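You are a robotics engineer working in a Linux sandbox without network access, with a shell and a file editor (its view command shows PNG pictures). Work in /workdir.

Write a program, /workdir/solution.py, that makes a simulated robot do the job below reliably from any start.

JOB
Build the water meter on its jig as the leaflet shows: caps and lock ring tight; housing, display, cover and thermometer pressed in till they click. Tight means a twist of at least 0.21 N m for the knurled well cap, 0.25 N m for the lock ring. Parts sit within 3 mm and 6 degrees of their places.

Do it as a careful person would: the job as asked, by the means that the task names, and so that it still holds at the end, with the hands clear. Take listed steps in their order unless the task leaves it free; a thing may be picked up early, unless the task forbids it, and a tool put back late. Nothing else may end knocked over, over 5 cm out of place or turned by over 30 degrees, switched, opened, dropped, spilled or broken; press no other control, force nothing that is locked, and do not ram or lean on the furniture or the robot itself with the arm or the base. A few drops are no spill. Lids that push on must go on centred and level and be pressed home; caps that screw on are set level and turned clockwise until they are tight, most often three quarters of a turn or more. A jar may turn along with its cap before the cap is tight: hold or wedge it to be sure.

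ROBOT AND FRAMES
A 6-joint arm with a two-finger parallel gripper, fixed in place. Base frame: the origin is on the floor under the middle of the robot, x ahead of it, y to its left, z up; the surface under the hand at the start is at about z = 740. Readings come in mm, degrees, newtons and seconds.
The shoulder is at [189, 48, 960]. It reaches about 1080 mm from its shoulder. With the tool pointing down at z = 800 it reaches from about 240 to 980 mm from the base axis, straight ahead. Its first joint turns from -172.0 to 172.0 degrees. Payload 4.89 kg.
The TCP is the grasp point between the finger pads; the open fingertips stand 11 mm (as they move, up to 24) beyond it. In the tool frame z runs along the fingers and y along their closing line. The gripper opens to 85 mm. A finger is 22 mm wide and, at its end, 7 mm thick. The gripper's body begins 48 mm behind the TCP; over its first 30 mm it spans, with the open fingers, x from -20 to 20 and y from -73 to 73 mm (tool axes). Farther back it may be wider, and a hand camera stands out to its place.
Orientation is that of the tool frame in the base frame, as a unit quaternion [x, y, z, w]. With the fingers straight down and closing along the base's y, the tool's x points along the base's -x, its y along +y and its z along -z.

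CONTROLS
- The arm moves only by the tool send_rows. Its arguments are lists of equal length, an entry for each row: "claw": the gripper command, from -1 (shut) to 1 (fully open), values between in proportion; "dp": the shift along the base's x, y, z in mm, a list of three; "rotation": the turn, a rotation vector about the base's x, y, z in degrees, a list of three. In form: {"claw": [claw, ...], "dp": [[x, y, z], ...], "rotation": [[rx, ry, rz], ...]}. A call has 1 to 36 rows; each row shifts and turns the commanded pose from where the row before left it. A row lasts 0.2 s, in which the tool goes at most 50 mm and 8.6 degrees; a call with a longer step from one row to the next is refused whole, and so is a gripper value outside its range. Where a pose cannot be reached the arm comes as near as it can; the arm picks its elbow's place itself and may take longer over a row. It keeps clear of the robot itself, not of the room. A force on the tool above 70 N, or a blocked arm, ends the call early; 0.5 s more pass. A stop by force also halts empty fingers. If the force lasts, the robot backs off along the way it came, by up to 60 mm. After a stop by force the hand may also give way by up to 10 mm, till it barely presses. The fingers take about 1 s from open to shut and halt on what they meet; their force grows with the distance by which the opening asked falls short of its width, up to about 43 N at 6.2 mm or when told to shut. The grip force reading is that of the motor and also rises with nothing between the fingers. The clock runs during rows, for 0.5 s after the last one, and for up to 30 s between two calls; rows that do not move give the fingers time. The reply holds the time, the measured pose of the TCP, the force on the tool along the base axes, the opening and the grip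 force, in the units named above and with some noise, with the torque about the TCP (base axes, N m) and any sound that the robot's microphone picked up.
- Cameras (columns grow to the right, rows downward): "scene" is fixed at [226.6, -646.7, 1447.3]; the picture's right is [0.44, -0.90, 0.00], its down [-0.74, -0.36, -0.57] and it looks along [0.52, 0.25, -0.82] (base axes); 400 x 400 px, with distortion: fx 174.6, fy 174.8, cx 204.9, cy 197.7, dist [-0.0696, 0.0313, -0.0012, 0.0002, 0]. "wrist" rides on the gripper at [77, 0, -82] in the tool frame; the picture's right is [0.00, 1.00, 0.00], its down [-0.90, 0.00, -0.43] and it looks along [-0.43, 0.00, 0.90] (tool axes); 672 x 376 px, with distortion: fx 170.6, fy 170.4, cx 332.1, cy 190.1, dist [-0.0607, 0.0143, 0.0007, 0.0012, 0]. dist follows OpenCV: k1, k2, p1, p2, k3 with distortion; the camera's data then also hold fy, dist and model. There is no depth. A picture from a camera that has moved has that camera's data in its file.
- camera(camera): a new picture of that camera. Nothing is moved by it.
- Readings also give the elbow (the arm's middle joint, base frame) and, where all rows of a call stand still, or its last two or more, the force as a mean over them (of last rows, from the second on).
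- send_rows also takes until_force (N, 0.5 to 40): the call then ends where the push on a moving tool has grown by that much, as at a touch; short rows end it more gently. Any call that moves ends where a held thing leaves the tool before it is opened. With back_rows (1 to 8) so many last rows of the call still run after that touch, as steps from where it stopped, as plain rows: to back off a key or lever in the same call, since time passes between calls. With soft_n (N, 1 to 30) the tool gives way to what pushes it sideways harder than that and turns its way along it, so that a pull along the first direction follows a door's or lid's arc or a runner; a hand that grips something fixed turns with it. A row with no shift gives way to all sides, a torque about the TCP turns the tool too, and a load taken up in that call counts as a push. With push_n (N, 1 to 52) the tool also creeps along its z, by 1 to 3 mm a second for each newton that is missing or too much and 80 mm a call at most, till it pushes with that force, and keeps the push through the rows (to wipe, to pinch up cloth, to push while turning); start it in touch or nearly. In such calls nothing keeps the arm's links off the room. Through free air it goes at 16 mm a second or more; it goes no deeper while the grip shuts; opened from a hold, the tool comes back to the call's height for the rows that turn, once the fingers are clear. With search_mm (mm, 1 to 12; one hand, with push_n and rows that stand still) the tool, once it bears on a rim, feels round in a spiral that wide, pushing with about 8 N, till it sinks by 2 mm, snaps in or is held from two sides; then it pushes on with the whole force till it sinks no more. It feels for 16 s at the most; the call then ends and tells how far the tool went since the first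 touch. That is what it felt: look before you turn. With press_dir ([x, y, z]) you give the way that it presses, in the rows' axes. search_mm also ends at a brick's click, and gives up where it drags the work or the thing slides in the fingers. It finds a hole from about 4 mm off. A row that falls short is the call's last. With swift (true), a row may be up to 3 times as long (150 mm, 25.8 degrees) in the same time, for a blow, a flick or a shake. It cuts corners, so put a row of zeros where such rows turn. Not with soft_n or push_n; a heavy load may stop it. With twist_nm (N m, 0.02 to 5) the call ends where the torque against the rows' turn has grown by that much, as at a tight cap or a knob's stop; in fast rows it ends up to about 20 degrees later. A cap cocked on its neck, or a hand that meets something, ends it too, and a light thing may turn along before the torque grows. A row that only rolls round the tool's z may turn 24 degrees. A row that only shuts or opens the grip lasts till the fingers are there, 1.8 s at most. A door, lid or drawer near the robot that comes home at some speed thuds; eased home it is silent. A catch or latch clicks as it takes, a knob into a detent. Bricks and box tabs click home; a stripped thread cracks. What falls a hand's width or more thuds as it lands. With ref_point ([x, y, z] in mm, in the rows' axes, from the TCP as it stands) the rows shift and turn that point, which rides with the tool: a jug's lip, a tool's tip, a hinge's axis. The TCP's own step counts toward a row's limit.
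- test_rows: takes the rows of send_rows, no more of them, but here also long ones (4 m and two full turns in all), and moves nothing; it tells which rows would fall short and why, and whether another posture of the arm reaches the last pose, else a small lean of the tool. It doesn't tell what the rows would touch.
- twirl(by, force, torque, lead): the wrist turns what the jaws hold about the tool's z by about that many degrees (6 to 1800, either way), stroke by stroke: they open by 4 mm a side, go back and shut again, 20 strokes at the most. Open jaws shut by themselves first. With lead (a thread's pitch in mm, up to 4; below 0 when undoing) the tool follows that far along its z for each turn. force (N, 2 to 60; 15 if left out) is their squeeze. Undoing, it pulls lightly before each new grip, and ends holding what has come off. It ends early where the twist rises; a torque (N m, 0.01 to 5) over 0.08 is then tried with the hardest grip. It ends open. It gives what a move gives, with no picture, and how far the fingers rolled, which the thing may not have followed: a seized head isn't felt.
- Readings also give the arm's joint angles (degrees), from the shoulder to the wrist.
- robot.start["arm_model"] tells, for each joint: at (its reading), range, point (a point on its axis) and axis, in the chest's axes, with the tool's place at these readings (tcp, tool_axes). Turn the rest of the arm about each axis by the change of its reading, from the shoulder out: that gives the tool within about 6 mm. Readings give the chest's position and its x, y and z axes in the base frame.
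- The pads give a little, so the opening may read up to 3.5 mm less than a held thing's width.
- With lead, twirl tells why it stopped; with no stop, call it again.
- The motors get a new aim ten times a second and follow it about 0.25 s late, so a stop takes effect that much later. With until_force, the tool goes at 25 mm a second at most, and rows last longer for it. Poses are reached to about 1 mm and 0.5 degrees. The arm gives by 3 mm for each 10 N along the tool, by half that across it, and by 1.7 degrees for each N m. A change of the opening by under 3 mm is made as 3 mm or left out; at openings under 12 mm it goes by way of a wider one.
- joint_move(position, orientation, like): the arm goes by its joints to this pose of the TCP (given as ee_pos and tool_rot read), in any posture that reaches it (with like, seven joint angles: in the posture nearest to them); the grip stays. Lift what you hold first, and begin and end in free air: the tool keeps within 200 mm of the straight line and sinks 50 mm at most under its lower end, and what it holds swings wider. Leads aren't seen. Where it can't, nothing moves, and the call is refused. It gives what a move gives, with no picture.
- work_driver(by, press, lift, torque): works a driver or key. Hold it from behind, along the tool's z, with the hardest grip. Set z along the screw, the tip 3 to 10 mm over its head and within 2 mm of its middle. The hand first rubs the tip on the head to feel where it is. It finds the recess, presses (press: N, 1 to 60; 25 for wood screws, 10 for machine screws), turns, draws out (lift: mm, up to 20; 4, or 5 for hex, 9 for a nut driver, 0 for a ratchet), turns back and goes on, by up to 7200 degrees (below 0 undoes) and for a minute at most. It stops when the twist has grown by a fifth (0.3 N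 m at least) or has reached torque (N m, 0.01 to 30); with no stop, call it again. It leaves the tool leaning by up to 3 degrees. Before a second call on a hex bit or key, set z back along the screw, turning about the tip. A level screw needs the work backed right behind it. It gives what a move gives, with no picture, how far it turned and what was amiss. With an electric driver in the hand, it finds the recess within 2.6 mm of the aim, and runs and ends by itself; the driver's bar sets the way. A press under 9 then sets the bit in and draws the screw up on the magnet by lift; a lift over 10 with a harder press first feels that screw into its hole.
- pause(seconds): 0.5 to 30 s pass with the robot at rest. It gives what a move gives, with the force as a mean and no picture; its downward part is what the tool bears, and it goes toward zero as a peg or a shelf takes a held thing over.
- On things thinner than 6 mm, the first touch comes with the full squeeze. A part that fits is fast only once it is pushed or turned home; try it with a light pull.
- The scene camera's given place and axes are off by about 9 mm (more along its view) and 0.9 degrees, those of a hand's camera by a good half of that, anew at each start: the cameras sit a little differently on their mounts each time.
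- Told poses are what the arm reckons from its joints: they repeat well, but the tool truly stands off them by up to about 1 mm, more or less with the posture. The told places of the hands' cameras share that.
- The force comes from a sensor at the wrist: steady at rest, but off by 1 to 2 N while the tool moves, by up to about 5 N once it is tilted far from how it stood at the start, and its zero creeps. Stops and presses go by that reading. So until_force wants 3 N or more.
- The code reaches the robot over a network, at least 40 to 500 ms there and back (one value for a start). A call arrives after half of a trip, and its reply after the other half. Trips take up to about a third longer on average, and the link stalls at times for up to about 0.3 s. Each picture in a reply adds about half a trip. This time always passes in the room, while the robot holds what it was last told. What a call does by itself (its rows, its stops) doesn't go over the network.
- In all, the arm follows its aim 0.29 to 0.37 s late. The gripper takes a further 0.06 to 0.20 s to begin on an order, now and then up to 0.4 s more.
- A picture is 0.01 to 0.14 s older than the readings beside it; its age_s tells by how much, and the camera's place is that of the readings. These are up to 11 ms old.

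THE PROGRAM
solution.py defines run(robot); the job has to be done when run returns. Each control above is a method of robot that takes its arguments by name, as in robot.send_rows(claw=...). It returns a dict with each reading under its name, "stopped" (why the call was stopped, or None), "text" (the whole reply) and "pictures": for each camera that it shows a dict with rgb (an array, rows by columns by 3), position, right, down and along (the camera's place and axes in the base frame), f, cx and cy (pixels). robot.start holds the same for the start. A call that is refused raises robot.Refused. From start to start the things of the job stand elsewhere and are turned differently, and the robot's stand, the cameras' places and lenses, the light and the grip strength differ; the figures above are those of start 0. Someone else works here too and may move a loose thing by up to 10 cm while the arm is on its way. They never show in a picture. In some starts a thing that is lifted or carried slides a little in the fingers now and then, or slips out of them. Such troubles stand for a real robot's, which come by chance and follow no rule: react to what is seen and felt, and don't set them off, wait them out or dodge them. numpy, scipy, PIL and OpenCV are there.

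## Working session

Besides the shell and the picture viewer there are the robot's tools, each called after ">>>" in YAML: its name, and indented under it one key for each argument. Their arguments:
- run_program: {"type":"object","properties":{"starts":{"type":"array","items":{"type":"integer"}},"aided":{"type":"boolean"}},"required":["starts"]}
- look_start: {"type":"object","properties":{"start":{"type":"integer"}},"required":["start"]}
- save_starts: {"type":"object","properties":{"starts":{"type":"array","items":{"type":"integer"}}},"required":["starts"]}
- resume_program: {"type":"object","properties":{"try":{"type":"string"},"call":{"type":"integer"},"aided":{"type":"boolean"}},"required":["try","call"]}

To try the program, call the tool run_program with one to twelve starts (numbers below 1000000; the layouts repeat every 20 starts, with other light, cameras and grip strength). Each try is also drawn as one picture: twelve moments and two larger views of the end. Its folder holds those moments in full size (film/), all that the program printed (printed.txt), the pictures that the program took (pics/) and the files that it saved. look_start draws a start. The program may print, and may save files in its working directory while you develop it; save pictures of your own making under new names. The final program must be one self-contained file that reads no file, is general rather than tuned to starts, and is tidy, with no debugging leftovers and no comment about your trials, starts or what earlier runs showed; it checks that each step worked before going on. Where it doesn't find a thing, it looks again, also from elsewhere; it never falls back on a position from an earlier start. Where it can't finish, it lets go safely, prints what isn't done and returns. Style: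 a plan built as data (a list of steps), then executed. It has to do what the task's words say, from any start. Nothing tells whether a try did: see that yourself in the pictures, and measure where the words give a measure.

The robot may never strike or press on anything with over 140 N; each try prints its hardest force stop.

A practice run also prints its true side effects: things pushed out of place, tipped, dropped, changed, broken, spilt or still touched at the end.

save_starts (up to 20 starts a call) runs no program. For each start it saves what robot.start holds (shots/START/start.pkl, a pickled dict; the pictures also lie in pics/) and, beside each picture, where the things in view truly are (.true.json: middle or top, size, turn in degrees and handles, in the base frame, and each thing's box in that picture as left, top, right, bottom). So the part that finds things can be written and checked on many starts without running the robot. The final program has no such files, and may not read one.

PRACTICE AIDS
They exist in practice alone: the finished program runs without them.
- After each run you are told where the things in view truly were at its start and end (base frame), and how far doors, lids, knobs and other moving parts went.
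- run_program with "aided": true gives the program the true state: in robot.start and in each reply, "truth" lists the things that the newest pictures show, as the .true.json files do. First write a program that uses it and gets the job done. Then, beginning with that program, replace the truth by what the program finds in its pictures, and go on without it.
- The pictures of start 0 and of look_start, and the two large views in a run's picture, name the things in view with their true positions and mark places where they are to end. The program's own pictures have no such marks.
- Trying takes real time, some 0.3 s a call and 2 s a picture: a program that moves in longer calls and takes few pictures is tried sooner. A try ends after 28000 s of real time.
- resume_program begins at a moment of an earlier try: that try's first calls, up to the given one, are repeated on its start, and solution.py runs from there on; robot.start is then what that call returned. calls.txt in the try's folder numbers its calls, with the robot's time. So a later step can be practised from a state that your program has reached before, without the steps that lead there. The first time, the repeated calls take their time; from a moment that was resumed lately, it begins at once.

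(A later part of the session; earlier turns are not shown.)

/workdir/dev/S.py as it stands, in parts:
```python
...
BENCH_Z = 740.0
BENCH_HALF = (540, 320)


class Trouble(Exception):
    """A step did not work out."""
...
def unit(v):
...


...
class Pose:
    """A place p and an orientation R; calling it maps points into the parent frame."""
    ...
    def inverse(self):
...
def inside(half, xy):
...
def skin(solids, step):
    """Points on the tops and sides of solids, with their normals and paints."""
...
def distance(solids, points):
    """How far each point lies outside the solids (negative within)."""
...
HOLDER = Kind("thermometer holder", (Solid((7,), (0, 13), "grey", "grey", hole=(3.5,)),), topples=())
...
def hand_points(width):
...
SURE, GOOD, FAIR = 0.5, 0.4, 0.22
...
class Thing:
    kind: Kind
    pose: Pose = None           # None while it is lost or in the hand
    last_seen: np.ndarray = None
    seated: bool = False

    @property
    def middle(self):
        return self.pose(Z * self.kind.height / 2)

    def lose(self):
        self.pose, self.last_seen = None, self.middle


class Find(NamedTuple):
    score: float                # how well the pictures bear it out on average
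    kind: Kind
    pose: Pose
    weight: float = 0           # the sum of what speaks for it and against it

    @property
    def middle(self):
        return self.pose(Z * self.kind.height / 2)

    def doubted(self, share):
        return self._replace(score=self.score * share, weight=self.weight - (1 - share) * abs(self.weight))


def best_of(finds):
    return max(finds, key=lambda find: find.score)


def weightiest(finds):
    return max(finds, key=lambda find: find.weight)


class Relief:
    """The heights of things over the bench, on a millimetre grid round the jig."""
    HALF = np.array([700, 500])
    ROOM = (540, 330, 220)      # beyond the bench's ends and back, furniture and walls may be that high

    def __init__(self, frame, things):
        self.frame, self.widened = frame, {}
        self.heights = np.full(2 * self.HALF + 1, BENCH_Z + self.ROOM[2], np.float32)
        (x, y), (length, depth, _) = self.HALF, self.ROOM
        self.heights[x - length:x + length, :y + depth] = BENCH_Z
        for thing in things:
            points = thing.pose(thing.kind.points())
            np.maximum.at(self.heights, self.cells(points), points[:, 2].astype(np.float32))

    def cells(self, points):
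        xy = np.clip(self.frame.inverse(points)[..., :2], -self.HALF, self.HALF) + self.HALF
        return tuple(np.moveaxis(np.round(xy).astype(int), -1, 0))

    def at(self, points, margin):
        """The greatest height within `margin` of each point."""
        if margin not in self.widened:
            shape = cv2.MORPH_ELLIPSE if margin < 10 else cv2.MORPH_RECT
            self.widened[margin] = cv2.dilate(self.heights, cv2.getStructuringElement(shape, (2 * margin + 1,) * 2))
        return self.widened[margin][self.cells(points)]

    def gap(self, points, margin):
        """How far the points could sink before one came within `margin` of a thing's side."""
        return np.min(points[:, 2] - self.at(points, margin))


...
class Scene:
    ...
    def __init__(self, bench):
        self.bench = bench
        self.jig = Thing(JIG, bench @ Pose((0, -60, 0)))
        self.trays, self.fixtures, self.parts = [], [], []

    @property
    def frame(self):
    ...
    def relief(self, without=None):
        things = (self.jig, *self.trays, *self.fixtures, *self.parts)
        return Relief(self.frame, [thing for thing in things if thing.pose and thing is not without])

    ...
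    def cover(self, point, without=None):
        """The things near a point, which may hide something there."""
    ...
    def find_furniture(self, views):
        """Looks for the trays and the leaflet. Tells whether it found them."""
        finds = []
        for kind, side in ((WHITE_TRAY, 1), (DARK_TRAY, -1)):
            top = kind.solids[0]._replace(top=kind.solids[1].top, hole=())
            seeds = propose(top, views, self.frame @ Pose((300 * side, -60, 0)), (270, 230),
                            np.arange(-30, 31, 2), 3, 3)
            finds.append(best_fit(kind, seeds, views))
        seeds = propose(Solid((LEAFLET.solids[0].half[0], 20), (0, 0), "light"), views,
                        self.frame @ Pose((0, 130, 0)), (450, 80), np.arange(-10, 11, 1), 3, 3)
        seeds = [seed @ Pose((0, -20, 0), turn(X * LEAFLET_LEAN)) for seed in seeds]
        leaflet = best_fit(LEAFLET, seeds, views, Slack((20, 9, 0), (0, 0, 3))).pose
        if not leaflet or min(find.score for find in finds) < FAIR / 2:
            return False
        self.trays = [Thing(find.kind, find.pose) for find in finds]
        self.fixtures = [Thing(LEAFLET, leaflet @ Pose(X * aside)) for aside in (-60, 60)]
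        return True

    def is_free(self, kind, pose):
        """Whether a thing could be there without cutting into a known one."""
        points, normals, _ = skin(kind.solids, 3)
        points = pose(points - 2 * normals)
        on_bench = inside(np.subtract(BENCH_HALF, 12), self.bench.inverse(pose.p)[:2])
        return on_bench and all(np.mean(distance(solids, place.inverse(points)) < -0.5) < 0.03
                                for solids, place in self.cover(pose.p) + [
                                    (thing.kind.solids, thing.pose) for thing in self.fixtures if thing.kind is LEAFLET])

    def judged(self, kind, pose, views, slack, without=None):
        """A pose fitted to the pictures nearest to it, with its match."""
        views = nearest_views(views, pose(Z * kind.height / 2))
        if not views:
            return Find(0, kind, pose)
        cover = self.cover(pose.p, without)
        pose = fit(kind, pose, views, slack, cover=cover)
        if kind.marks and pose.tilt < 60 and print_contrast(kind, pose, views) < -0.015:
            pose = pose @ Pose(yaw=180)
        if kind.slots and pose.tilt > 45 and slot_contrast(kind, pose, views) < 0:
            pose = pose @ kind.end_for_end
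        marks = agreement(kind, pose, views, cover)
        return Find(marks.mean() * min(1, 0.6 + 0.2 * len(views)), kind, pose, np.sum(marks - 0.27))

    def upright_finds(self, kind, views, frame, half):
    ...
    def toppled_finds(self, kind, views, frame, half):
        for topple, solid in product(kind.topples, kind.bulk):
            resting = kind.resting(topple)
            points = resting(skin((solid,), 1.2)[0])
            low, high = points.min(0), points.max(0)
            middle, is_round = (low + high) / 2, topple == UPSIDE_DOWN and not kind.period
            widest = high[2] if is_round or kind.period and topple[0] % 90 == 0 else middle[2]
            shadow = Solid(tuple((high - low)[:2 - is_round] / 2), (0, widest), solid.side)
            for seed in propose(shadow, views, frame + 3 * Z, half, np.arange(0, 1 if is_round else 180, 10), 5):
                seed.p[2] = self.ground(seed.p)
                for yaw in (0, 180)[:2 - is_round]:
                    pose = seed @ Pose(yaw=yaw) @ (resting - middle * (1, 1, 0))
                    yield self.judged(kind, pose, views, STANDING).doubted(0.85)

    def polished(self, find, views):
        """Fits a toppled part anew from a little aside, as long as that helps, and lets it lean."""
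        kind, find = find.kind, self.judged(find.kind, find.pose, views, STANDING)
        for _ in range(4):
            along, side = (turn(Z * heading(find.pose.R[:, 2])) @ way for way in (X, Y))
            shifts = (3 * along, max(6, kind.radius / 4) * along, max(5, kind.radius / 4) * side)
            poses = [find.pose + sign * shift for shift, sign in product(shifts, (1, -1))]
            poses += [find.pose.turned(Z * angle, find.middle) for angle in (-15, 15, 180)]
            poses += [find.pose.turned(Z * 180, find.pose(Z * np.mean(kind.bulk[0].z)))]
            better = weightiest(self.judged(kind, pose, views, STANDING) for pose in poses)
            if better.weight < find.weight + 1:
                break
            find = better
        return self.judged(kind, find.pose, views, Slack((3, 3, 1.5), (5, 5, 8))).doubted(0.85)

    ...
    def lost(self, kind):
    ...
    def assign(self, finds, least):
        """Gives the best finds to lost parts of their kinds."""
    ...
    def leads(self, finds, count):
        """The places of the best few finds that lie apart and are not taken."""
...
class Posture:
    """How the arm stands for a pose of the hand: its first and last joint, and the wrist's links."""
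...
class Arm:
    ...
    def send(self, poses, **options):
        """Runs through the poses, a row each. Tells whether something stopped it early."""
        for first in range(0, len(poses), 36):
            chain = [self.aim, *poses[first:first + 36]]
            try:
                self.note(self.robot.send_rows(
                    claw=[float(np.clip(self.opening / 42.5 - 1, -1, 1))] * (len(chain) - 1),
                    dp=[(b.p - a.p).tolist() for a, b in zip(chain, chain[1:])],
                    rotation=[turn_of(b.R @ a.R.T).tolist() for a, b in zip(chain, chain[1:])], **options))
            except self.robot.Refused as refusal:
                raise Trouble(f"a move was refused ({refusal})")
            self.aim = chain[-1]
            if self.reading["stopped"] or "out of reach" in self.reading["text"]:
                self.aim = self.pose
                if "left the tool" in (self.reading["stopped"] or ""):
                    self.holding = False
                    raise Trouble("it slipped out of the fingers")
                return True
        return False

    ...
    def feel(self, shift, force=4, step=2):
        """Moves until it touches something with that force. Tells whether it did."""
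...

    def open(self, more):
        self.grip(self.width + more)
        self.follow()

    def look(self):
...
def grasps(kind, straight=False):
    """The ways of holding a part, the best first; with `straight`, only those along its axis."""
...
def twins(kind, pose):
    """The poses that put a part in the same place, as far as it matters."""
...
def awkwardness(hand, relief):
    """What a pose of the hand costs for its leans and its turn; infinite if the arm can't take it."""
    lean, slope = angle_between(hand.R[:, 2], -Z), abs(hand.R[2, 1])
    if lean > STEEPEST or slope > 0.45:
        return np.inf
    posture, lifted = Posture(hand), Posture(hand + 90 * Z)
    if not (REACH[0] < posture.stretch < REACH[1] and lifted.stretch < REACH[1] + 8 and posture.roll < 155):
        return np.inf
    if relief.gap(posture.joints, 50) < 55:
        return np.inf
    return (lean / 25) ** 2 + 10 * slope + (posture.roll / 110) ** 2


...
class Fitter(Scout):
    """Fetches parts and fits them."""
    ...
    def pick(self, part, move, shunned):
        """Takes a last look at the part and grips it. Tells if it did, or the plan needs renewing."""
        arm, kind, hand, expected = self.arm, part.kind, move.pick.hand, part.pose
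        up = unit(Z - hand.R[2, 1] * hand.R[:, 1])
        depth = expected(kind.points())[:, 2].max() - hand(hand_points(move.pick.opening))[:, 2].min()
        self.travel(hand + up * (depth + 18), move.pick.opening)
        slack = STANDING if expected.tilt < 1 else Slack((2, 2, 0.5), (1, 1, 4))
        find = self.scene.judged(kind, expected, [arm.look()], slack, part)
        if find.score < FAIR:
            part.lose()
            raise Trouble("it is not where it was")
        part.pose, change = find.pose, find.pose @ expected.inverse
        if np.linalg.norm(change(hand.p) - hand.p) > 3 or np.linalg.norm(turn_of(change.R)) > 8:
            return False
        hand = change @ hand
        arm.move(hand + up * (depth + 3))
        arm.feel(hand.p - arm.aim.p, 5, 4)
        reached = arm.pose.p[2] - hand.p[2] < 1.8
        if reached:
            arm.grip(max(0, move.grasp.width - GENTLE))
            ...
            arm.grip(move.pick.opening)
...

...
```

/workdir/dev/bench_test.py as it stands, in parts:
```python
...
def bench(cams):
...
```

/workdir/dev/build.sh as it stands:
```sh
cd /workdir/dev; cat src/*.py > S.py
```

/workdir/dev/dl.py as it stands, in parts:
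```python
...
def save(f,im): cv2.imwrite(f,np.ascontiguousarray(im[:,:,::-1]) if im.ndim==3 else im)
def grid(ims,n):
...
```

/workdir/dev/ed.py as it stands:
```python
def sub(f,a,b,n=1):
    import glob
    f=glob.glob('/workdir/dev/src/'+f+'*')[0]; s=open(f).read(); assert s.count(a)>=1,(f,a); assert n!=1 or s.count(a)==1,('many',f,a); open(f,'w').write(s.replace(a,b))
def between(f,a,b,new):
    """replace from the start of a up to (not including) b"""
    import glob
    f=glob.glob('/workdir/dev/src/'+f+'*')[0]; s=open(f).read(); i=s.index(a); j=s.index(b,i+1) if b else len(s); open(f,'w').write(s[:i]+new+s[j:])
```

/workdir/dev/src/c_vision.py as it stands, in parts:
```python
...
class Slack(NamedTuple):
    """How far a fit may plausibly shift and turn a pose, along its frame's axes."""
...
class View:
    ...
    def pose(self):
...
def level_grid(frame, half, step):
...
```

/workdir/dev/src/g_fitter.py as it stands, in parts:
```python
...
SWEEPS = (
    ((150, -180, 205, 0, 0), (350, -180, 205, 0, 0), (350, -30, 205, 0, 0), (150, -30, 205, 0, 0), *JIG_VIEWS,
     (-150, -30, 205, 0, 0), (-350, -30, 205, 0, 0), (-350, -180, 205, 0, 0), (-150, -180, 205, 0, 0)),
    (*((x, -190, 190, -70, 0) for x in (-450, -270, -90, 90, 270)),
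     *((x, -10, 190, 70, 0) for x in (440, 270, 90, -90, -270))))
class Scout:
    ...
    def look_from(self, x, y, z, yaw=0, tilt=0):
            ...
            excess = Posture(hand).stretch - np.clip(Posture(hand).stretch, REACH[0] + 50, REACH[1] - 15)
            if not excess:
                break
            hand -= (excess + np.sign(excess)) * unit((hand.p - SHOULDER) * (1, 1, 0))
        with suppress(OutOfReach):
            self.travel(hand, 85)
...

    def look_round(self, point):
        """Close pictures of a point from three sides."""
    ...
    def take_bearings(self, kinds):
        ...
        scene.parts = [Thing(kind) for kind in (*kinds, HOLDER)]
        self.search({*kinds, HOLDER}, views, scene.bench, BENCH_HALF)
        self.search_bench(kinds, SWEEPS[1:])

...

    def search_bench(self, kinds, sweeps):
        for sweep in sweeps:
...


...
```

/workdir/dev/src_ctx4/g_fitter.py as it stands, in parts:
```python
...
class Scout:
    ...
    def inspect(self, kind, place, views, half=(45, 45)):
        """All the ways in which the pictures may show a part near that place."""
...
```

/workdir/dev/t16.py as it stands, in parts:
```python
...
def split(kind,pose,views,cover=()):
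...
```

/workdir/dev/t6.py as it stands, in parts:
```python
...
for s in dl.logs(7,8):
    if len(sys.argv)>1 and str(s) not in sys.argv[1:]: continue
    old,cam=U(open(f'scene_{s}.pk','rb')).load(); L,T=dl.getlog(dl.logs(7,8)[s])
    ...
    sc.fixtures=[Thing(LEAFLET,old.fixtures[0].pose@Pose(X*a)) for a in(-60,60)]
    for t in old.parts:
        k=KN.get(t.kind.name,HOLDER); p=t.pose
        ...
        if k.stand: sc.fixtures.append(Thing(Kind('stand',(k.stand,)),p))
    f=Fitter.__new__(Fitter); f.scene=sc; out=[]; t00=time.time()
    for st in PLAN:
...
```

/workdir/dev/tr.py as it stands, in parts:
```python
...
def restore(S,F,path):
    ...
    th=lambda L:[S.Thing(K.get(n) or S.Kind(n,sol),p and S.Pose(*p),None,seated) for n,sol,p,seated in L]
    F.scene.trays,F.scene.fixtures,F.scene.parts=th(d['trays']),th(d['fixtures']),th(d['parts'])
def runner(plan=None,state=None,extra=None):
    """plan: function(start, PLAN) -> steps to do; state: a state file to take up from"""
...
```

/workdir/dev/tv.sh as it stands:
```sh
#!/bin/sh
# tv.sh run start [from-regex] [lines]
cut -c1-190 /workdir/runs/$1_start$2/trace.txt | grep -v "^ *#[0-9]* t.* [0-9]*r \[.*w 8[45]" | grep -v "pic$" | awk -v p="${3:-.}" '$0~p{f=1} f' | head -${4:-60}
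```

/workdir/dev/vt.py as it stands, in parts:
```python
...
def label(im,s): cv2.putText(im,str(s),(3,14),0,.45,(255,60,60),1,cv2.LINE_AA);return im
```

```bash
cd /workdir/dev; cat > p6.py <<'EOF'
from ed import *
between('d_','class Find(','def best_of','''class Find(NamedTuple):
    score: float
    kind: Kind
    pose: Pose
    extent: int = 1             # how many edge points the score rests on

    @property
    def middle(self):
        return self.pose(Z * self.kind.height / 2)

    @property
    def weight(self):
        """Between rival poses, the one that explains more edges has the advantage."""
        return self.score * self.extent ** (1 / 3)

    def doubted(self, share):
        return self._replace(score=self.score * share)


''')
sub('d_','np.sum(marks - 0.27)','len(marks)')
sub('d_','better.weight < find.weight + 1','better.weight < 1.02 * find.weight')
sub('d_','''        return self.judged(kind, find.pose, views, Slack((3, 3, 1.5), (5, 5, 8))).doubted(0.85)''','''        return weightiest([find, self.judged(kind, find.pose, views, LOOSE).doubted(0.92)]).doubted(0.9)''')
sub('d_','views, STANDING).doubted(0.85)','views, STANDING).doubted(0.9)')
# ---- wall
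between('d_','class Relief:','    def cells(','''class Relief:
    """The heights of things over the bench, on a millimetre grid."""
    HALF = np.array([700, 560])
    BESIDE = 220                # furniture beyond the bench's ends may be that high

    def __init__(self, bench, things):
        self.frame, self.widened = bench, {}
        self.heights = np.full(2 * self.HALF + 1, BENCH_Z + self.BESIDE, np.float32)
        self.heights[self.HALF[0] - BENCH_HALF[0]:self.HALF[0] + BENCH_HALF[0]] = BENCH_Z
        for thing in things:
            points = thing.pose(thing.kind.points())
            np.maximum.at(self.heights, self.cells(points), points[:, 2].astype(np.float32))

    def by_wall(self, *points):
        """Whether a hand or wrist at one of the points could touch the wall behind the bench."""
        return self.frame.inverse(points)[:, 1].max() > WORKING_DEPTH

''')
sub('a_','''BENCH_HALF = (540, 320)
''','''BENCH_HALF = (540, 320)
WORKING_DEPTH = 190         # the hand stays this far behind the bench's middle at most, clear of the wall
''')
sub('d_','return Relief(self.frame, [','return Relief(self.bench, [')
sub('d_','''        self.trays, self.fixtures, self.parts = [], [], []
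''','''        self.trays, self.fixtures, self.parts = [], [], []
        self.leaflet = None
''')
sub('d_','''        self.fixtures = [Thing(LEAFLET, leaflet @ Pose(X * aside)) for aside in (-60, 60)]
''','''        self.leaflet, self.fixtures = leaflet, [Thing(LEAFLET, leaflet @ Pose(X * aside)) for aside in (-60, 60)]
''')
between('d_','    def is_free(','    def judged','''    def is_free(self, kind, pose):
        """Whether a thing could be there: on the bench, not behind the leaflet and not cutting into another."""
        x, y, _ = self.bench.inverse(pose.p)
        if not inside(np.subtract(BENCH_HALF, 12), (x, y)) or y > WORKING_DEPTH:
            return False
        along, _, before = self.leaflet.inverse(pose.p)
        if abs(along) < LEAFLET.solids[0].half[0] - 20 and before < 3:
            return False
        points, normals, _ = skin(kind.solids, 3)
        points = pose(points - 2 * normals)
        return all(np.mean(distance(solids, place.inverse(points)) < -0.5) < 0.03
                   for solids, place in self.cover(pose.p))

''')
sub('f_','''    if relief.gap(posture.joints, 50) < 55:''','''    if relief.by_wall(hand.p, *posture.joints) or relief.gap(posture.joints, 50) < 55:''')
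sub('g_','''            if not excess:
                break
            hand -= (excess + np.sign(excess)) * unit((hand.p - SHOULDER) * (1, 1, 0))
''','''            if excess:
                hand -= (excess + np.sign(excess)) * unit((hand.p - SHOULDER) * (1, 1, 0))
            elif relief.by_wall(hand.p, *Posture(hand).joints):
                hand -= 15 * relief.frame.R[:, 1]
            else:
                break
''')
# ---- search
between('g_','''        self.search({*kinds, HOLDER}''','''    def search_bench''','''        kinds = list(dict.fromkeys(part.kind for part in scene.parts))
        finds = scene.glimpses(kinds, views, scene.bench, BENCH_HALF)
        scene.assign(finds, SURE)
        self.search(kinds, finds, views, scene.bench, BENCH_HALF)
        self.search_bench(kinds[:-1], SWEEPS[1:])

    def search(self, kinds, finds, views, frame, half):
        """Takes a close look wherever the pictures hint at a lost part, upright or toppled."""
        scene = self.scene
        for kind in filter(scene.lost, kinds):
            hints = [find for find in finds if find.kind is kind] + list(scene.toppled_finds(kind, views, frame, half))
            close = []
            for place in scene.leads(hints, 2 + len(scene.lost(kind))):
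                if scene.lost(kind):
                    close += scene.inspect(kind, place, self.look_round(place))
                    scene.assign(close, GOOD)
            scene.assign(close, FAIR)

''')
EOF
python3 p6.py; sed -n '/def take_bearings/,/fitting parts/p' src/g_fitter.py
```

```text
    def take_bearings(self, kinds):
        """Finds the jig, the camera's true mount, the trays and the parts."""
        arm = self.arm
        pictures = arm.reading["pictures"]
        bench = find_bench([View(pictures["scene"], Camera()), View(pictures["wrist"], arm.wrist_camera)])
        self.scene = scene = Scene(bench)
        for place in OVERVIEWS:
            jig = find_jig([self.look_from(*place)], bench)
            if jig.score > GOOD:
                break
        else:
            raise Trouble("the jig is not in sight")
        scene.jig.pose, views = jig.pose, []
        for sweep in SWEEPS:
            views += [self.look_from(*place) for place in sweep]
            calibrate(arm.wrist_camera, [scene.jig], views, (8, 6, 5, 4, 4, 3, 3, 2, 2, 1.5, 1))
            if scene.find_furniture(views):
                break
        else:
            raise Trouble("the trays and the leaflet are not all in sight")
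        calibrate(arm.wrist_camera, [scene.jig, *scene.trays], views, (2, 1.5, 1, 1))
        scene.parts = [Thing(kind) for kind in (*kinds, HOLDER)]
        kinds = list(dict.fromkeys(part.kind for part in scene.parts))
        finds = scene.glimpses(kinds, views, scene.bench, BENCH_HALF)
        scene.assign(finds, SURE)
        self.search(kinds, finds, views, scene.bench, BENCH_HALF)
        self.search_bench(kinds[:-1], SWEEPS[1:])

    def search(self, kinds, finds, views, frame, half):
        """Takes a close look wherever the pictures hint at a lost part, upright or toppled."""
        scene = self.scene
        for kind in filter(scene.lost, kinds):
            hints = [find for find in finds if find.kind is kind] + list(scene.toppled_finds(kind, views, frame, half))
            close = []
            for place in scene.leads(hints, 2 + len(scene.lost(kind))):
                if scene.lost(kind):
                    close += scene.inspect(kind, place, self.look_round(place))
                    scene.assign(close, GOOD)
            scene.assign(close, FAIR)

    def search_bench(self, kinds, sweeps):
        for sweep in sweeps:
            if any(map(self.scene.lost, kinds)):
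                views = [self.look_from(*place) for place in sweep]
                self.search(set(kinds), views, self.scene.bench, BENCH_HALF)


# ---------------------------------------------------------------- fitting parts
```

```bash
cd /workdir/dev; cat > p7.py <<'EOF'
from ed import *
between('g_','''        kinds = list(dict.fromkeys(part.kind''','''            hints = ''','''        self.search({*kinds, HOLDER}, views, scene.bench, BENCH_HALF, SURE)
        self.search_bench(kinds, SWEEPS[1:])

    def search(self, kinds, views, frame, half, plain=1):
        """Finds lost parts: at once where they stand and match better than `plain`, else by a closer look."""
        scene = self.scene
        kinds = sorted((kind for kind in kinds if scene.lost(kind)), key=lambda kind: kind.name)
        finds = [find for kind in kinds if kind.stands for find in scene.upright_finds(kind, views, frame, half)]
        scene.assign(finds, plain)
        for kind in filter(scene.lost, kinds):
''')
sub('d_','''    seated: bool = False
''','''    seated: bool = False
    doubts: int = 0             # how often it was hard to make out just before taking it
''')
sub('g_','''        if find.score < FAIR:
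            part.lose()
            raise Trouble("it is not where it was")''','''        if find.score < FAIR / min(2, 1 + part.doubts):
            part.doubts += 1
            part.lose()
            raise Trouble("it is not where it was")''')
sub('g_','''        arm.feel(hand.p - arm.aim.p, 5, 4)
''','''        arm.feel(hand.p - arm.aim.p - Z * (1.5 if expected.tilt > 45 else 0), 5, 4)
''')
sub('e_','''                if "left the tool" in (self.reading["stopped"] or ""):''','''                if self.holding and "left the tool" in (self.reading["stopped"] or ""):''')
sub('e_','''    def open(self, more):
''','''    def open(self, more):
        self.holding = False
''')
EOF
python3 p7.py; sh build.sh; python3 - <<'EOF'
s=open('tr.py').read()
s=s.replace("""F.scene.trays,F.scene.fixtures,F.scene.parts=th(d['trays']),th(d['fixtures']),th(d['parts'])""","""F.scene.trays,F.scene.fixtures,F.scene.parts=th(d['trays']),th(d['fixtures']),th(d['parts'])
    if F.scene.fixtures: F.scene.leaflet=F.scene.fixtures[0].pose@S.Pose(S.X*60)""")
open('tr.py','w').write(s)
s=open('t6.py').read()
s=s.replace("    for t in old.parts:","    sc.leaflet=old.fixtures[0].pose\n    for t in old.parts:")
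open('t6.py','w').write(s)
EOF
timeout 570 python3 t6.py | cut -c1-420
```

```text
0 | 25 | s | thermometer [PARK c22.1 g17.5 lean15/0 yaw-71/70 +10/14 13.8s] [c12.0 g3.8 lean60/30 yaw-110/61 +14/14 1.3s]
1 | 8 | s | magnet [c6.7 g2.3 lean0/0 yaw-75/15 +7/10 2.1s] | ring [c3.6 g0.0 lean0/0 yaw-90/15 +14/7 0.9s] | thermometer [c11.4 g4.5 lean44/45 yaw38/60 +14/14 1.4s]
3 | 9 | s | magnet [c10.1 g9.0 lean0/0 yaw0/-1 +14/10 3.9s] | thermometer [c12.2 g3.8 lean59/30 yaw74/59 +14/14 1.5s]
4 | 6 | s | cap [PARK c1.5 g0.8 lean15/15 yaw0/0 +14/14 0.6s] [c0.4 g0.0 lean0/0 yaw1/-74 +14/14 0.2s] | thermometer [c11.8 g4.5 lean47/45 yaw30/-59 +14/14 1.4s]
5 | 12 | s | cap [PARK c1.5 g0.8 lean15/15 yaw30/15 +14/14 0.3s] [c0.2 g0.0 lean0/0 yaw14/59 +14/14 0.2s] | impeller [c6.7 g3.8 lean30/30 yaw30/14 +14/14 1.6s] | magnet [c10.0 g9.0 lean0/0 yaw-15/14 +14/10 4.5s] | housing [c4.6 g4.0 lean0/0 yaw-5/90 +7/7 0.3s] | thermometer [c15.2 g7.3 lean32/60 yaw-77/59 +14/14 1.9s]
7 | 14 | s | block [c3.7 g2.0 lean6/0 yaw-56/-90 +14/14 0.2s] | thermometer [PARK c8.1 g6.0 lean14/15 yaw27/70 +10/14 6.9s] [c11.5 g3.8 lean60/30 yaw70/60 +14/14 1.6s]
8 | 14 | s | cell [PARK c16.9 g5.3 lean30/60 yaw-135/60 +7/14 8.6s] [c0.0 g0.0 lean0/0 yaw-1/-1 +14/14 0.2s] | block [c3.6 g2.0 lean7/0 yaw73/-90 +14/14 0.2s] | thermometer [c11.2 g4.5 lean45/45 yaw7/-61 +14/14 1.4s] | cover [c4.0 g2.0 lean0/0 yaw175/0 +14/14 0.2s]
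11 | 8 | s | magnet [c8.1 g0.0 lean0/0 yaw0/15 +5/10 2.4s] | block [c3.9 g2.0 lean7/0 yaw-62/-90 +14/14 0.2s] | thermometer [c11.5 g4.5 lean45/45 yaw-30/60 +14/14 1.3s]
12 | 6 | s | thermometer [c11.1 g4.5 lean45/45 yaw-25/-60 +14/14 1.3s]
13 | 37 | s | magnet NONE | ring [c6.5 g0.0 lean0/0 yaw-90/0 +7/7 2.1s] | thermometer [PARK c22.6 g14.8 lean1/0 yaw-109/70 +5/14 9.0s] [c11.5 g3.8 lean60/30 yaw70/60 +14/14 1.5s] | cover [c5.0 g4.0 lean0/0 yaw-94/90 +7/7 0.2s]
14 | 6 | s | block [c11.2 g4.0 lean0/0 yaw16/0 +5/14 0.2s] | thermometer [c12.7 g4.5 lean51/45 yaw-101/60 +14/14 1.6s] | cover [c4.0 g2.0 lean0/0 yaw176/0 +14/14 0.2s]
15 | 14 | s | strainer [c10.5 g9.8 lean15/15 yaw30/15 +14/14 7.7s] | thermometer [c13.3 g6.5 lean43/45 yaw65/45 +14/14 2.2s] | cover [c5.0 g4.0 lean0/0 yaw-93/90 +7/7 0.1s]
17 | 15 | s | thermometer [PARK c17.2 g13.5 lean15/0 yaw-97/70 +14/14 9.9s] [c11.6 g3.8 lean60/30 yaw70/60 +14/14 1.4s]
19 | 16 | s | cartridge [c6.8 g3.8 lean30/30 yaw30/44 +14/14 1.9s] | cap [PARK c6.4 g3.5 lean30/30 yaw30/15 +14/14 1.2s] [c0.2 g0.0 lean0/0 yaw14/59 +14/14 0.2s] | block [c7.7 g4.0 lean35/0 yaw-71/0 +10/14 0.2s] | thermometer [PARK c8.1 g6.8 lean1/0 yaw11/70 +10/14 6.3s] [c11.3 g3.8 lean60/30 yaw70/59 +14/14 1.1s]
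```

```bash
cd /workdir/dev; cat > t27.py <<'EOF'
"""relief around a kind in the offline layouts"""
import sys
args=sys.argv[1:]; sys.argv=sys.argv[:1]
src=open('t6.py').read().split("    f=Fitter.__new__")[0].replace("if len(sys.argv)>1 and str(s) not in sys.argv[1:]: continue","if str(s) not in [a.split(':')[0] for a in args]: continue")
ims=[]
exec(src+'''
    for a in args:
        if a.split(':')[0]!=str(s): continue
        p=[p for p in sc.parts if a.split(':')[1] in p.kind.name][0]; r=sc.relief(); g=level_grid(Pose((*p.middle[:2],740),sc.frame.R),(70,70),.5)
        h=r.heights[r.cells(g)][::-1]-740; im=cv2.applyColorMap(np.uint8(np.clip(h*6,0,255)),cv2.COLORMAP_TURBO)[:,:,::-1].copy()
        ims.append(label(im,a)); print(a,sc.frame.inverse(p.pose.p),round(p.pose.tilt),np.linalg.norm(p.pose.p[:2]-SHOULDER[:2]).round())
''')
dl.save('a.png',dl.grid(ims,5))
EOF
python3 t27.py 3:magnet 5:magnet 13:magnet 11:magnet 15:strainer 0:plug 13:plug 17:plug 8:cell 19:magnet
```

```text
0:plug [ 219.28 -179.22   11.8 ] 92 494.0
3:magnet [352.35 -18.6    4.  ] 0 608.0
5:magnet [223.76 -61.39   4.  ] 0 656.0
8:cell [ 237.7  -206.34   11.15] 90 471.0
11:magnet [393.88 -50.9    4.  ] 0 489.0
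13:magnet [ 184.37 -158.56    4.  ] 0 508.0
13:plug [ 371.09 -165.27   11.48] 91 532.0
15:strainer [-331.66   89.75    0.  ] 0 922.0
17:plug [ 154.25 -174.46   13.01] 93 343.0
19:magnet [ 261.52 -196.93   -0.  ] 0 521.0
```

View /workdir/dev/a.png

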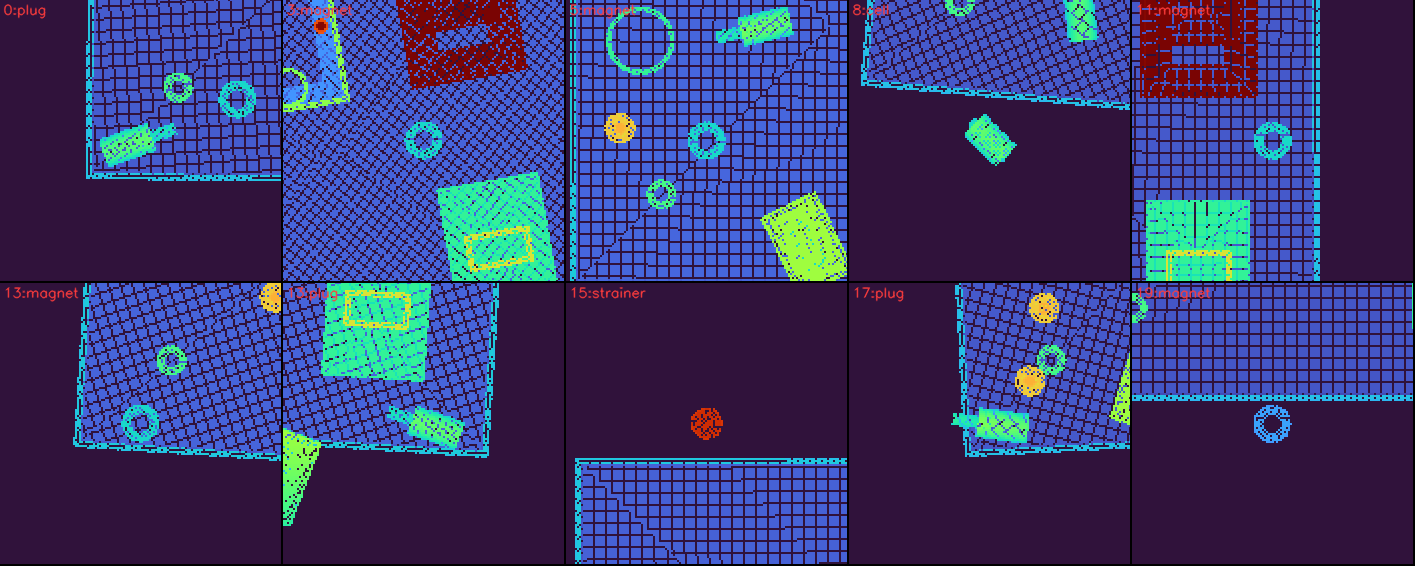

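```bash
cd /workdir/dev; cat > t28.py <<'EOF'
import sys
args=sys.argv[1:]; sys.argv=sys.argv[:1]
src=open('t6.py').read().split("    f=Fitter.__new__")[0].replace("if len(sys.argv)>1 and str(s) not in sys.argv[1:]: continue","if str(s) not in [a.split(':')[0] for a in args]: continue")
exec(src+'''
    for a in args:
        if a.split(':')[0]!=str(s): continue
        p=[p for p in sc.parts if a.split(':')[1] in p.kind.name][0]; r=sc.relief(p); print(a,p.pose.p,p.pose.tilt,[t.pose.p[2] for t in sc.trays],sc.trays[0].pose.tilt)
        for g in grasps(p.kind)[:3]:
            print(' ',g.cost,[round(r.gap((q@g.held.inverse)(hand_points(g.width+7)),2),1) for q in twins(p.kind,p.pose)][:12], [round(r.gap((q@g.held.inverse)(hand_points(g.width)),2),1) for q in twins(p.kind,p.pose)][:12])
''')
EOF
python3 t28.py 5:magnet 13:magnet 19:magnet 3:magnet; grep -A3 "== drive magnet" ../runs/017_start*/trace.txt | grep plan | cut -c1-150
```

```text
3:magnet [ 264.49 -572.18  744.  ] 0.00011459665254114654 [np.float64(740.9236057272915), np.float64(739.5041337080253)] 0.00011460301319125224
  0.0 [np.float64(-0.2), np.float64(-18.6), np.float64(-18.6), np.float64(-18.6), np.float64(-18.6), np.float64(-18.6), np.float64(-0.2), np.float64(0.9), np.float64(0.9), np.float64(0.9), np.float64(0.9), np.float64(-0.2)] [np.float64(-0.5), np.float64(-0.5), np.float64(-18.4), np.float64(-0.5), np.float64(-0.5), np.float64(-18.4), np.float64(-0.5), np.float64(0.6), np.float64(0.6), np.float64(0.6), np.float64(0.6), np.float64(-0.5)]
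  0.75 [np.float64(-22.0), np.float64(-22.0), np.float64(-21.3), np.float64(-19.8), np.float64(-17.0), np.float64(-1.8), np.float64(-1.8), np.float64(-1.8), np.float64(-1.8), np.float64(-1.8), np.float64(-1.8), np.float64(-1.8)] [np.float64(-16.7), np.float64(-21.8), np.float64(-21.5), np.float64(-2.1), np.float64(-2.1), np.float64(-2.1), np.float64(-2.1), np.float64(-2.1), np.float64(-2.1), np.float64(-2.1), np.float64(-2.1), np.float64(-2.1)]
  0.75 [np.float64(-1.8), np.float64(-1.8), np.float64(-17.0), np.float64(-20.8), np.float64(-21.5), np.float64(-22.1), np.float64(-22.0), np.float64(-10.3), np.float64(-3.3), np.float64(-3.3), np.float64(-5.3), np.float64(-11.8)] [np.float64(-2.1), np.float64(-2.1), np.float64(-3.2), np.float64(-5.6), np.float64(-16.0), np.float64(-21.5), np.float64(-21.8), np.float64(-7.7), np.float64(-5.6), np.float64(-3.6), np.float64(-5.6), np.float64(-6.5)]
5:magnet [ 537.93 -450.08  744.  ] 0.00011459665254114654 [np.float64(741.0228208640013), np.float64(739.8044932251446)] 0.00011459665254114654
  0.0 [np.float64(0.8), np.float64(0.8), np.float64(0.8), np.float64(0.8), np.float64(0.8), np.float64(0.8), np.float64(0.8), np.float64(0.8), np.float64(0.8), np.float64(0.8), np.float64(0.8), np.float64(0.8)] [np.float64(0.5), np.float64(0.5), np.float64(0.5), np.float64(0.5), np.float64(0.5), np.float64(0.5), np.float64(0.5), np.float64(0.5), np.float64(0.5), np.float64(0.5), np.float64(0.5), np.float64(0.5)]
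  0.75 [np.float64(-1.9), np.float64(-1.9), np.float64(-1.9), np.float64(-1.9), np.float64(-1.9), np.float64(-1.9), np.float64(-1.9), np.float64(-1.9), np.float64(-1.9), np.float64(-1.9), np.float64(-1.9), np.float64(-1.9)] [np.float64(-2.2), np.float64(-2.2), np.float64(-2.2), np.float64(-2.2), np.float64(-2.2), np.float64(-2.2), np.float64(-2.2), np.float64(-2.2), np.float64(-2.2), np.float64(-2.2), np.float64(-2.2), np.float64(-2.2)]
  0.75 [np.float64(-1.9), np.float64(-1.9), np.float64(-1.9), np.float64(-1.9), np.float64(-1.9), np.float64(-1.9), np.float64(-1.9), np.float64(-1.9), np.float64(-1.9), np.float64(-1.9), np.float64(-1.9), np.float64(-1.9)] [np.float64(-2.2), np.float64(-2.2), np.float64(-2.2), np.float64(-2.2), np.float64(-2.2), np.float64(-2.2), np.float64(-2.2), np.float64(-2.2), np.float64(-2.2), np.float64(-2.2), np.float64(-2.2), np.float64(-2.2)]
13:magnet [ 425. -354.  744.] 0.00011459665254114654 [np.float64(740.9255194822072), np.float64(740.611605688902)] 0.00011459665254114654
  0.0 [np.float64(-6.1), np.float64(-6.1), np.float64(-6.1), np.float64(-6.1), np.float64(-6.1), np.float64(-6.1), np.float64(-6.1), np.float64(-6.1), np.float64(-6.1), np.float64(-6.1), np.float64(-6.1), np.float64(-6.1)] [np.float64(-6.4), np.float64(-6.4), np.float64(-6.4), np.float64(-6.4), np.float64(-6.4), np.float64(-6.4), np.float64(-6.4), np.float64(-6.4), np.float64(-6.4), np.float64(-6.4), np.float64(-6.4), np.float64(-6.4)]
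  0.75 [np.float64(-7.4), np.float64(-8.8), np.float64(-8.8), np.float64(-8.8), np.float64(-8.8), np.float64(-8.2), np.float64(-8.8), np.float64(-8.8), np.float64(-8.8), np.float64(-8.8), np.float64(-8.8), np.float64(-8.8)] [np.float64(-7.0), np.float64(-9.1), np.float64(-9.1), np.float64(-9.1), np.float64(-9.1), np.float64(-9.1), np.float64(-9.1), np.float64(-9.1), np.float64(-9.1), np.float64(-9.1), np.float64(-9.1), np.float64(-9.1)]
  0.75 [np.float64(-8.2), np.float64(-8.8), np.float64(-8.8), np.float64(-8.8), np.float64(-8.8), np.float64(-8.8), np.float64(-6.7), np.float64(-5.3), np.float64(-4.6), np.float64(-3.9), np.float64(-4.6), np.float64(-6.0)] [np.float64(-9.1), np.float64(-9.1), np.float64(-9.1), np.float64(-9.1), np.float64(-9.1), np.float64(-7.7), np.float64(-6.3), np.float64(-5.6), np.float64(-4.2), np.float64(-4.2), np.float64(-4.9), np.float64(-5.6)]
19:magnet [ 449.8  -345.42  740.  ] 0.00011459347208369784 [np.float64(740.0843957656135), np.float64(739.6830875734515)] 0.00011461891327224101
  0.0 [np.float64(-9.3), np.float64(-9.3), np.float64(-9.3), np.float64(-9.3), np.float64(-9.3), np.float64(-9.3), np.float64(-9.3), np.float64(-9.3), np.float64(-9.3), np.float64(-9.3), np.float64(-9.3), np.float64(-9.3)] [np.float64(-9.6), np.float64(-9.6), np.float64(-9.6), np.float64(-9.6), np.float64(-9.6), np.float64(-9.6), np.float64(-9.6), np.float64(-9.6), np.float64(-9.6), np.float64(-9.6), np.float64(-9.6), np.float64(-9.6)]
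  0.75 [np.float64(-12.0), np.float64(-12.0), np.float64(-12.0), np.float64(-12.0), np.float64(-12.0), np.float64(-12.0), np.float64(-9.8), np.float64(-8.5), np.float64(-7.2), np.float64(-6.3), np.float64(-7.2), np.float64(-8.5)] [np.float64(-12.3), np.float64(-12.3), np.float64(-12.3), np.float64(-12.3), np.float64(-12.3), np.float64(-10.2), np.float64(-9.4), np.float64(-8.2), np.float64(-7.5), np.float64(-6.6), np.float64(-7.5), np.float64(-8.2)]
  0.75 [np.float64(-9.8), np.float64(-12.0), np.float64(-12.0), np.float64(-12.0), np.float64(-12.0), np.float64(-12.0), np.float64(-12.0), np.float64(-12.0), np.float64(-12.0), np.float64(-11.4), np.float64(-12.0), np.float64(-12.0)] [np.float64(-9.4), np.float64(-10.2), np.float64(-12.3), np.float64(-12.3), np.float64(-12.3), np.float64(-12.3), np.float64(-12.3), np.float64(-12.3), np.float64(-12.3), np.float64(-11.7), np.float64(-12.3), np.float64(-12.3)]
../runs/017_start122/trace.txt- plan -> c3.9 g2.3 w17.2 [lean0 yaw-90 +14]->[lean0 yaw1 +10] True
../runs/017_start126/trace.txt- plan -> c1.1 g0.0 w17.2 [lean0 yaw-45 +14]->[lean0 yaw15 +10] True
../runs/017_start128/trace.txt- plan -> c1.0 g0.0 w17.2 [lean0 yaw-30 +14]->[lean0 yaw0 +10] True
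../runs/017_start130/trace.txt- plan -> c1.5 g0.0 w17.2 [lean0 yaw-90 +14]->[lean0 yaw-0 +10] True
../runs/017_start133/trace.txt- plan -> c4.3 g2.3 w17.2 [lean0 yaw0 +10]->[lean0 yaw-0 +10] True
../runs/017_start137/trace.txt- plan -> c1.0 g0.0 w17.2 [lean0 yaw-15 +14]->[lean0 yaw-1 +10] True
```

```bash
cd /workdir/dev; sh tv.sh 017 139 "== drive magnet" 32 | cut -c1-170; grep "^part" ../runs/017_start139/trace.txt | head -20 | cut -c1-80
```

```text
== drive magnet real 1848
  !! there is no room to take it
 look_round
  #245 pic TRUE [ 261.6 -196.8][0. 9.] y43 t0
 sight_in_seat -> <drive magnet 0.00 [ 0.  -0.  84.4] y0 t0.0>
 assign>0.40
     <drive magnet 0.25 [366.  76.   9.] y91 t81.2>
     <drive magnet 0.25 [365.7  85.    9.5] y92 t99.0>
     <drive magnet 0.23 [353.   54.   13.1] y-95 t86.0>
 search
  assign>0.50
      <drive magnet 0.34 [281.2  38.4   4. ] y-0 t0.0>
      <drive magnet 0.34 [280.6  39.1   4.6] y0 t4.8>
      <drive magnet 0.15 [248.7  35.2   4. ] y-0 t0.0>
  look_round
  assign>0.40
      <drive magnet 0.18 [244.8  73.7  12.7] y89 t97.7>
      <drive magnet 0.18 [228.2  74.1  12.2] y92 t99.2>
      <drive magnet 0.17 [263.   60.5  11.7] y-87 t90.8>
  assign>0.22
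      <drive magnet 0.18 [244.8  73.7  12.7] y89 t97.7>
      <drive magnet 0.18 [228.2  74.1  12.2] y92 t99.2>
      <drive magnet 0.17 [263.   60.5  11.7] y-87 t90.8>
 search_bench
  #254 pic TRUE [ 261.6 -196.8][0. 9.] y43 t0
  #256 pic TRUE [ 261.6 -196.8][0. 9.] y43 t0
  #268 pic TRUE [ 261.6 -196.8][0. 9.] y43 t0
  #270 pic TRUE [ 261.6 -196.8][0. 9.] y43 t0
  #278 pic TRUE [ 261.6 -196.8][0. 9.] y43 t0
  search
   assign>0.50
       <drive magnet 0.45 [ 261.1 -196.5    0. ] y-0 t0.0>
part mesh strainer [-251.2    2.2    4. ] y-0 t0.0
part non-return cartridge [-317.2   44.6    4. ] y-0 t0.0
part knurled well cap [-393.5   36.4    4. ] y-0 t0.0
part knurled well cap [-204.3  -40.7    4. ] y-0 t0.0
part measuring chamber [-288.7  -48.7    4. ] y-0 t0.0
part impeller [-209.8   28.3    4. ] y-0 t0.0
part bowl seal [-391.5 -147.7   10. ] y-0 t0.0
part drive magnet [366.3  75.6  10.1] y90 t83.4
part sealing bell [-283.4 -123.     4. ] y-0 t0.0
part lock ring [-201.6 -145.7    4. ] y-0 t0.0
part shield ring [176.7 -63.7   4. ] y-0 t0.0
part head housing [262.   26.2   4. ] y114 t0.0
part lithium cell [ 205.6 -107.9    4. ] y-0 t0.0
part lithium cell [366.9  91.7  -0. ] y0 t0.0
part meter circuit board [ 356.6 -115.    14. ] y-0 t0.0
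part display block [ 135.3 -128.8    3. ] y-71 t36.8
part plug-in thermometer [334.9 -72.1  11.9] y-78 t91.7
part head cover [356.8  10.1   4. ] y-0 t0.0
part thermometer holder [ 191.9 -138.8    4. ] y-0 t0.0
```

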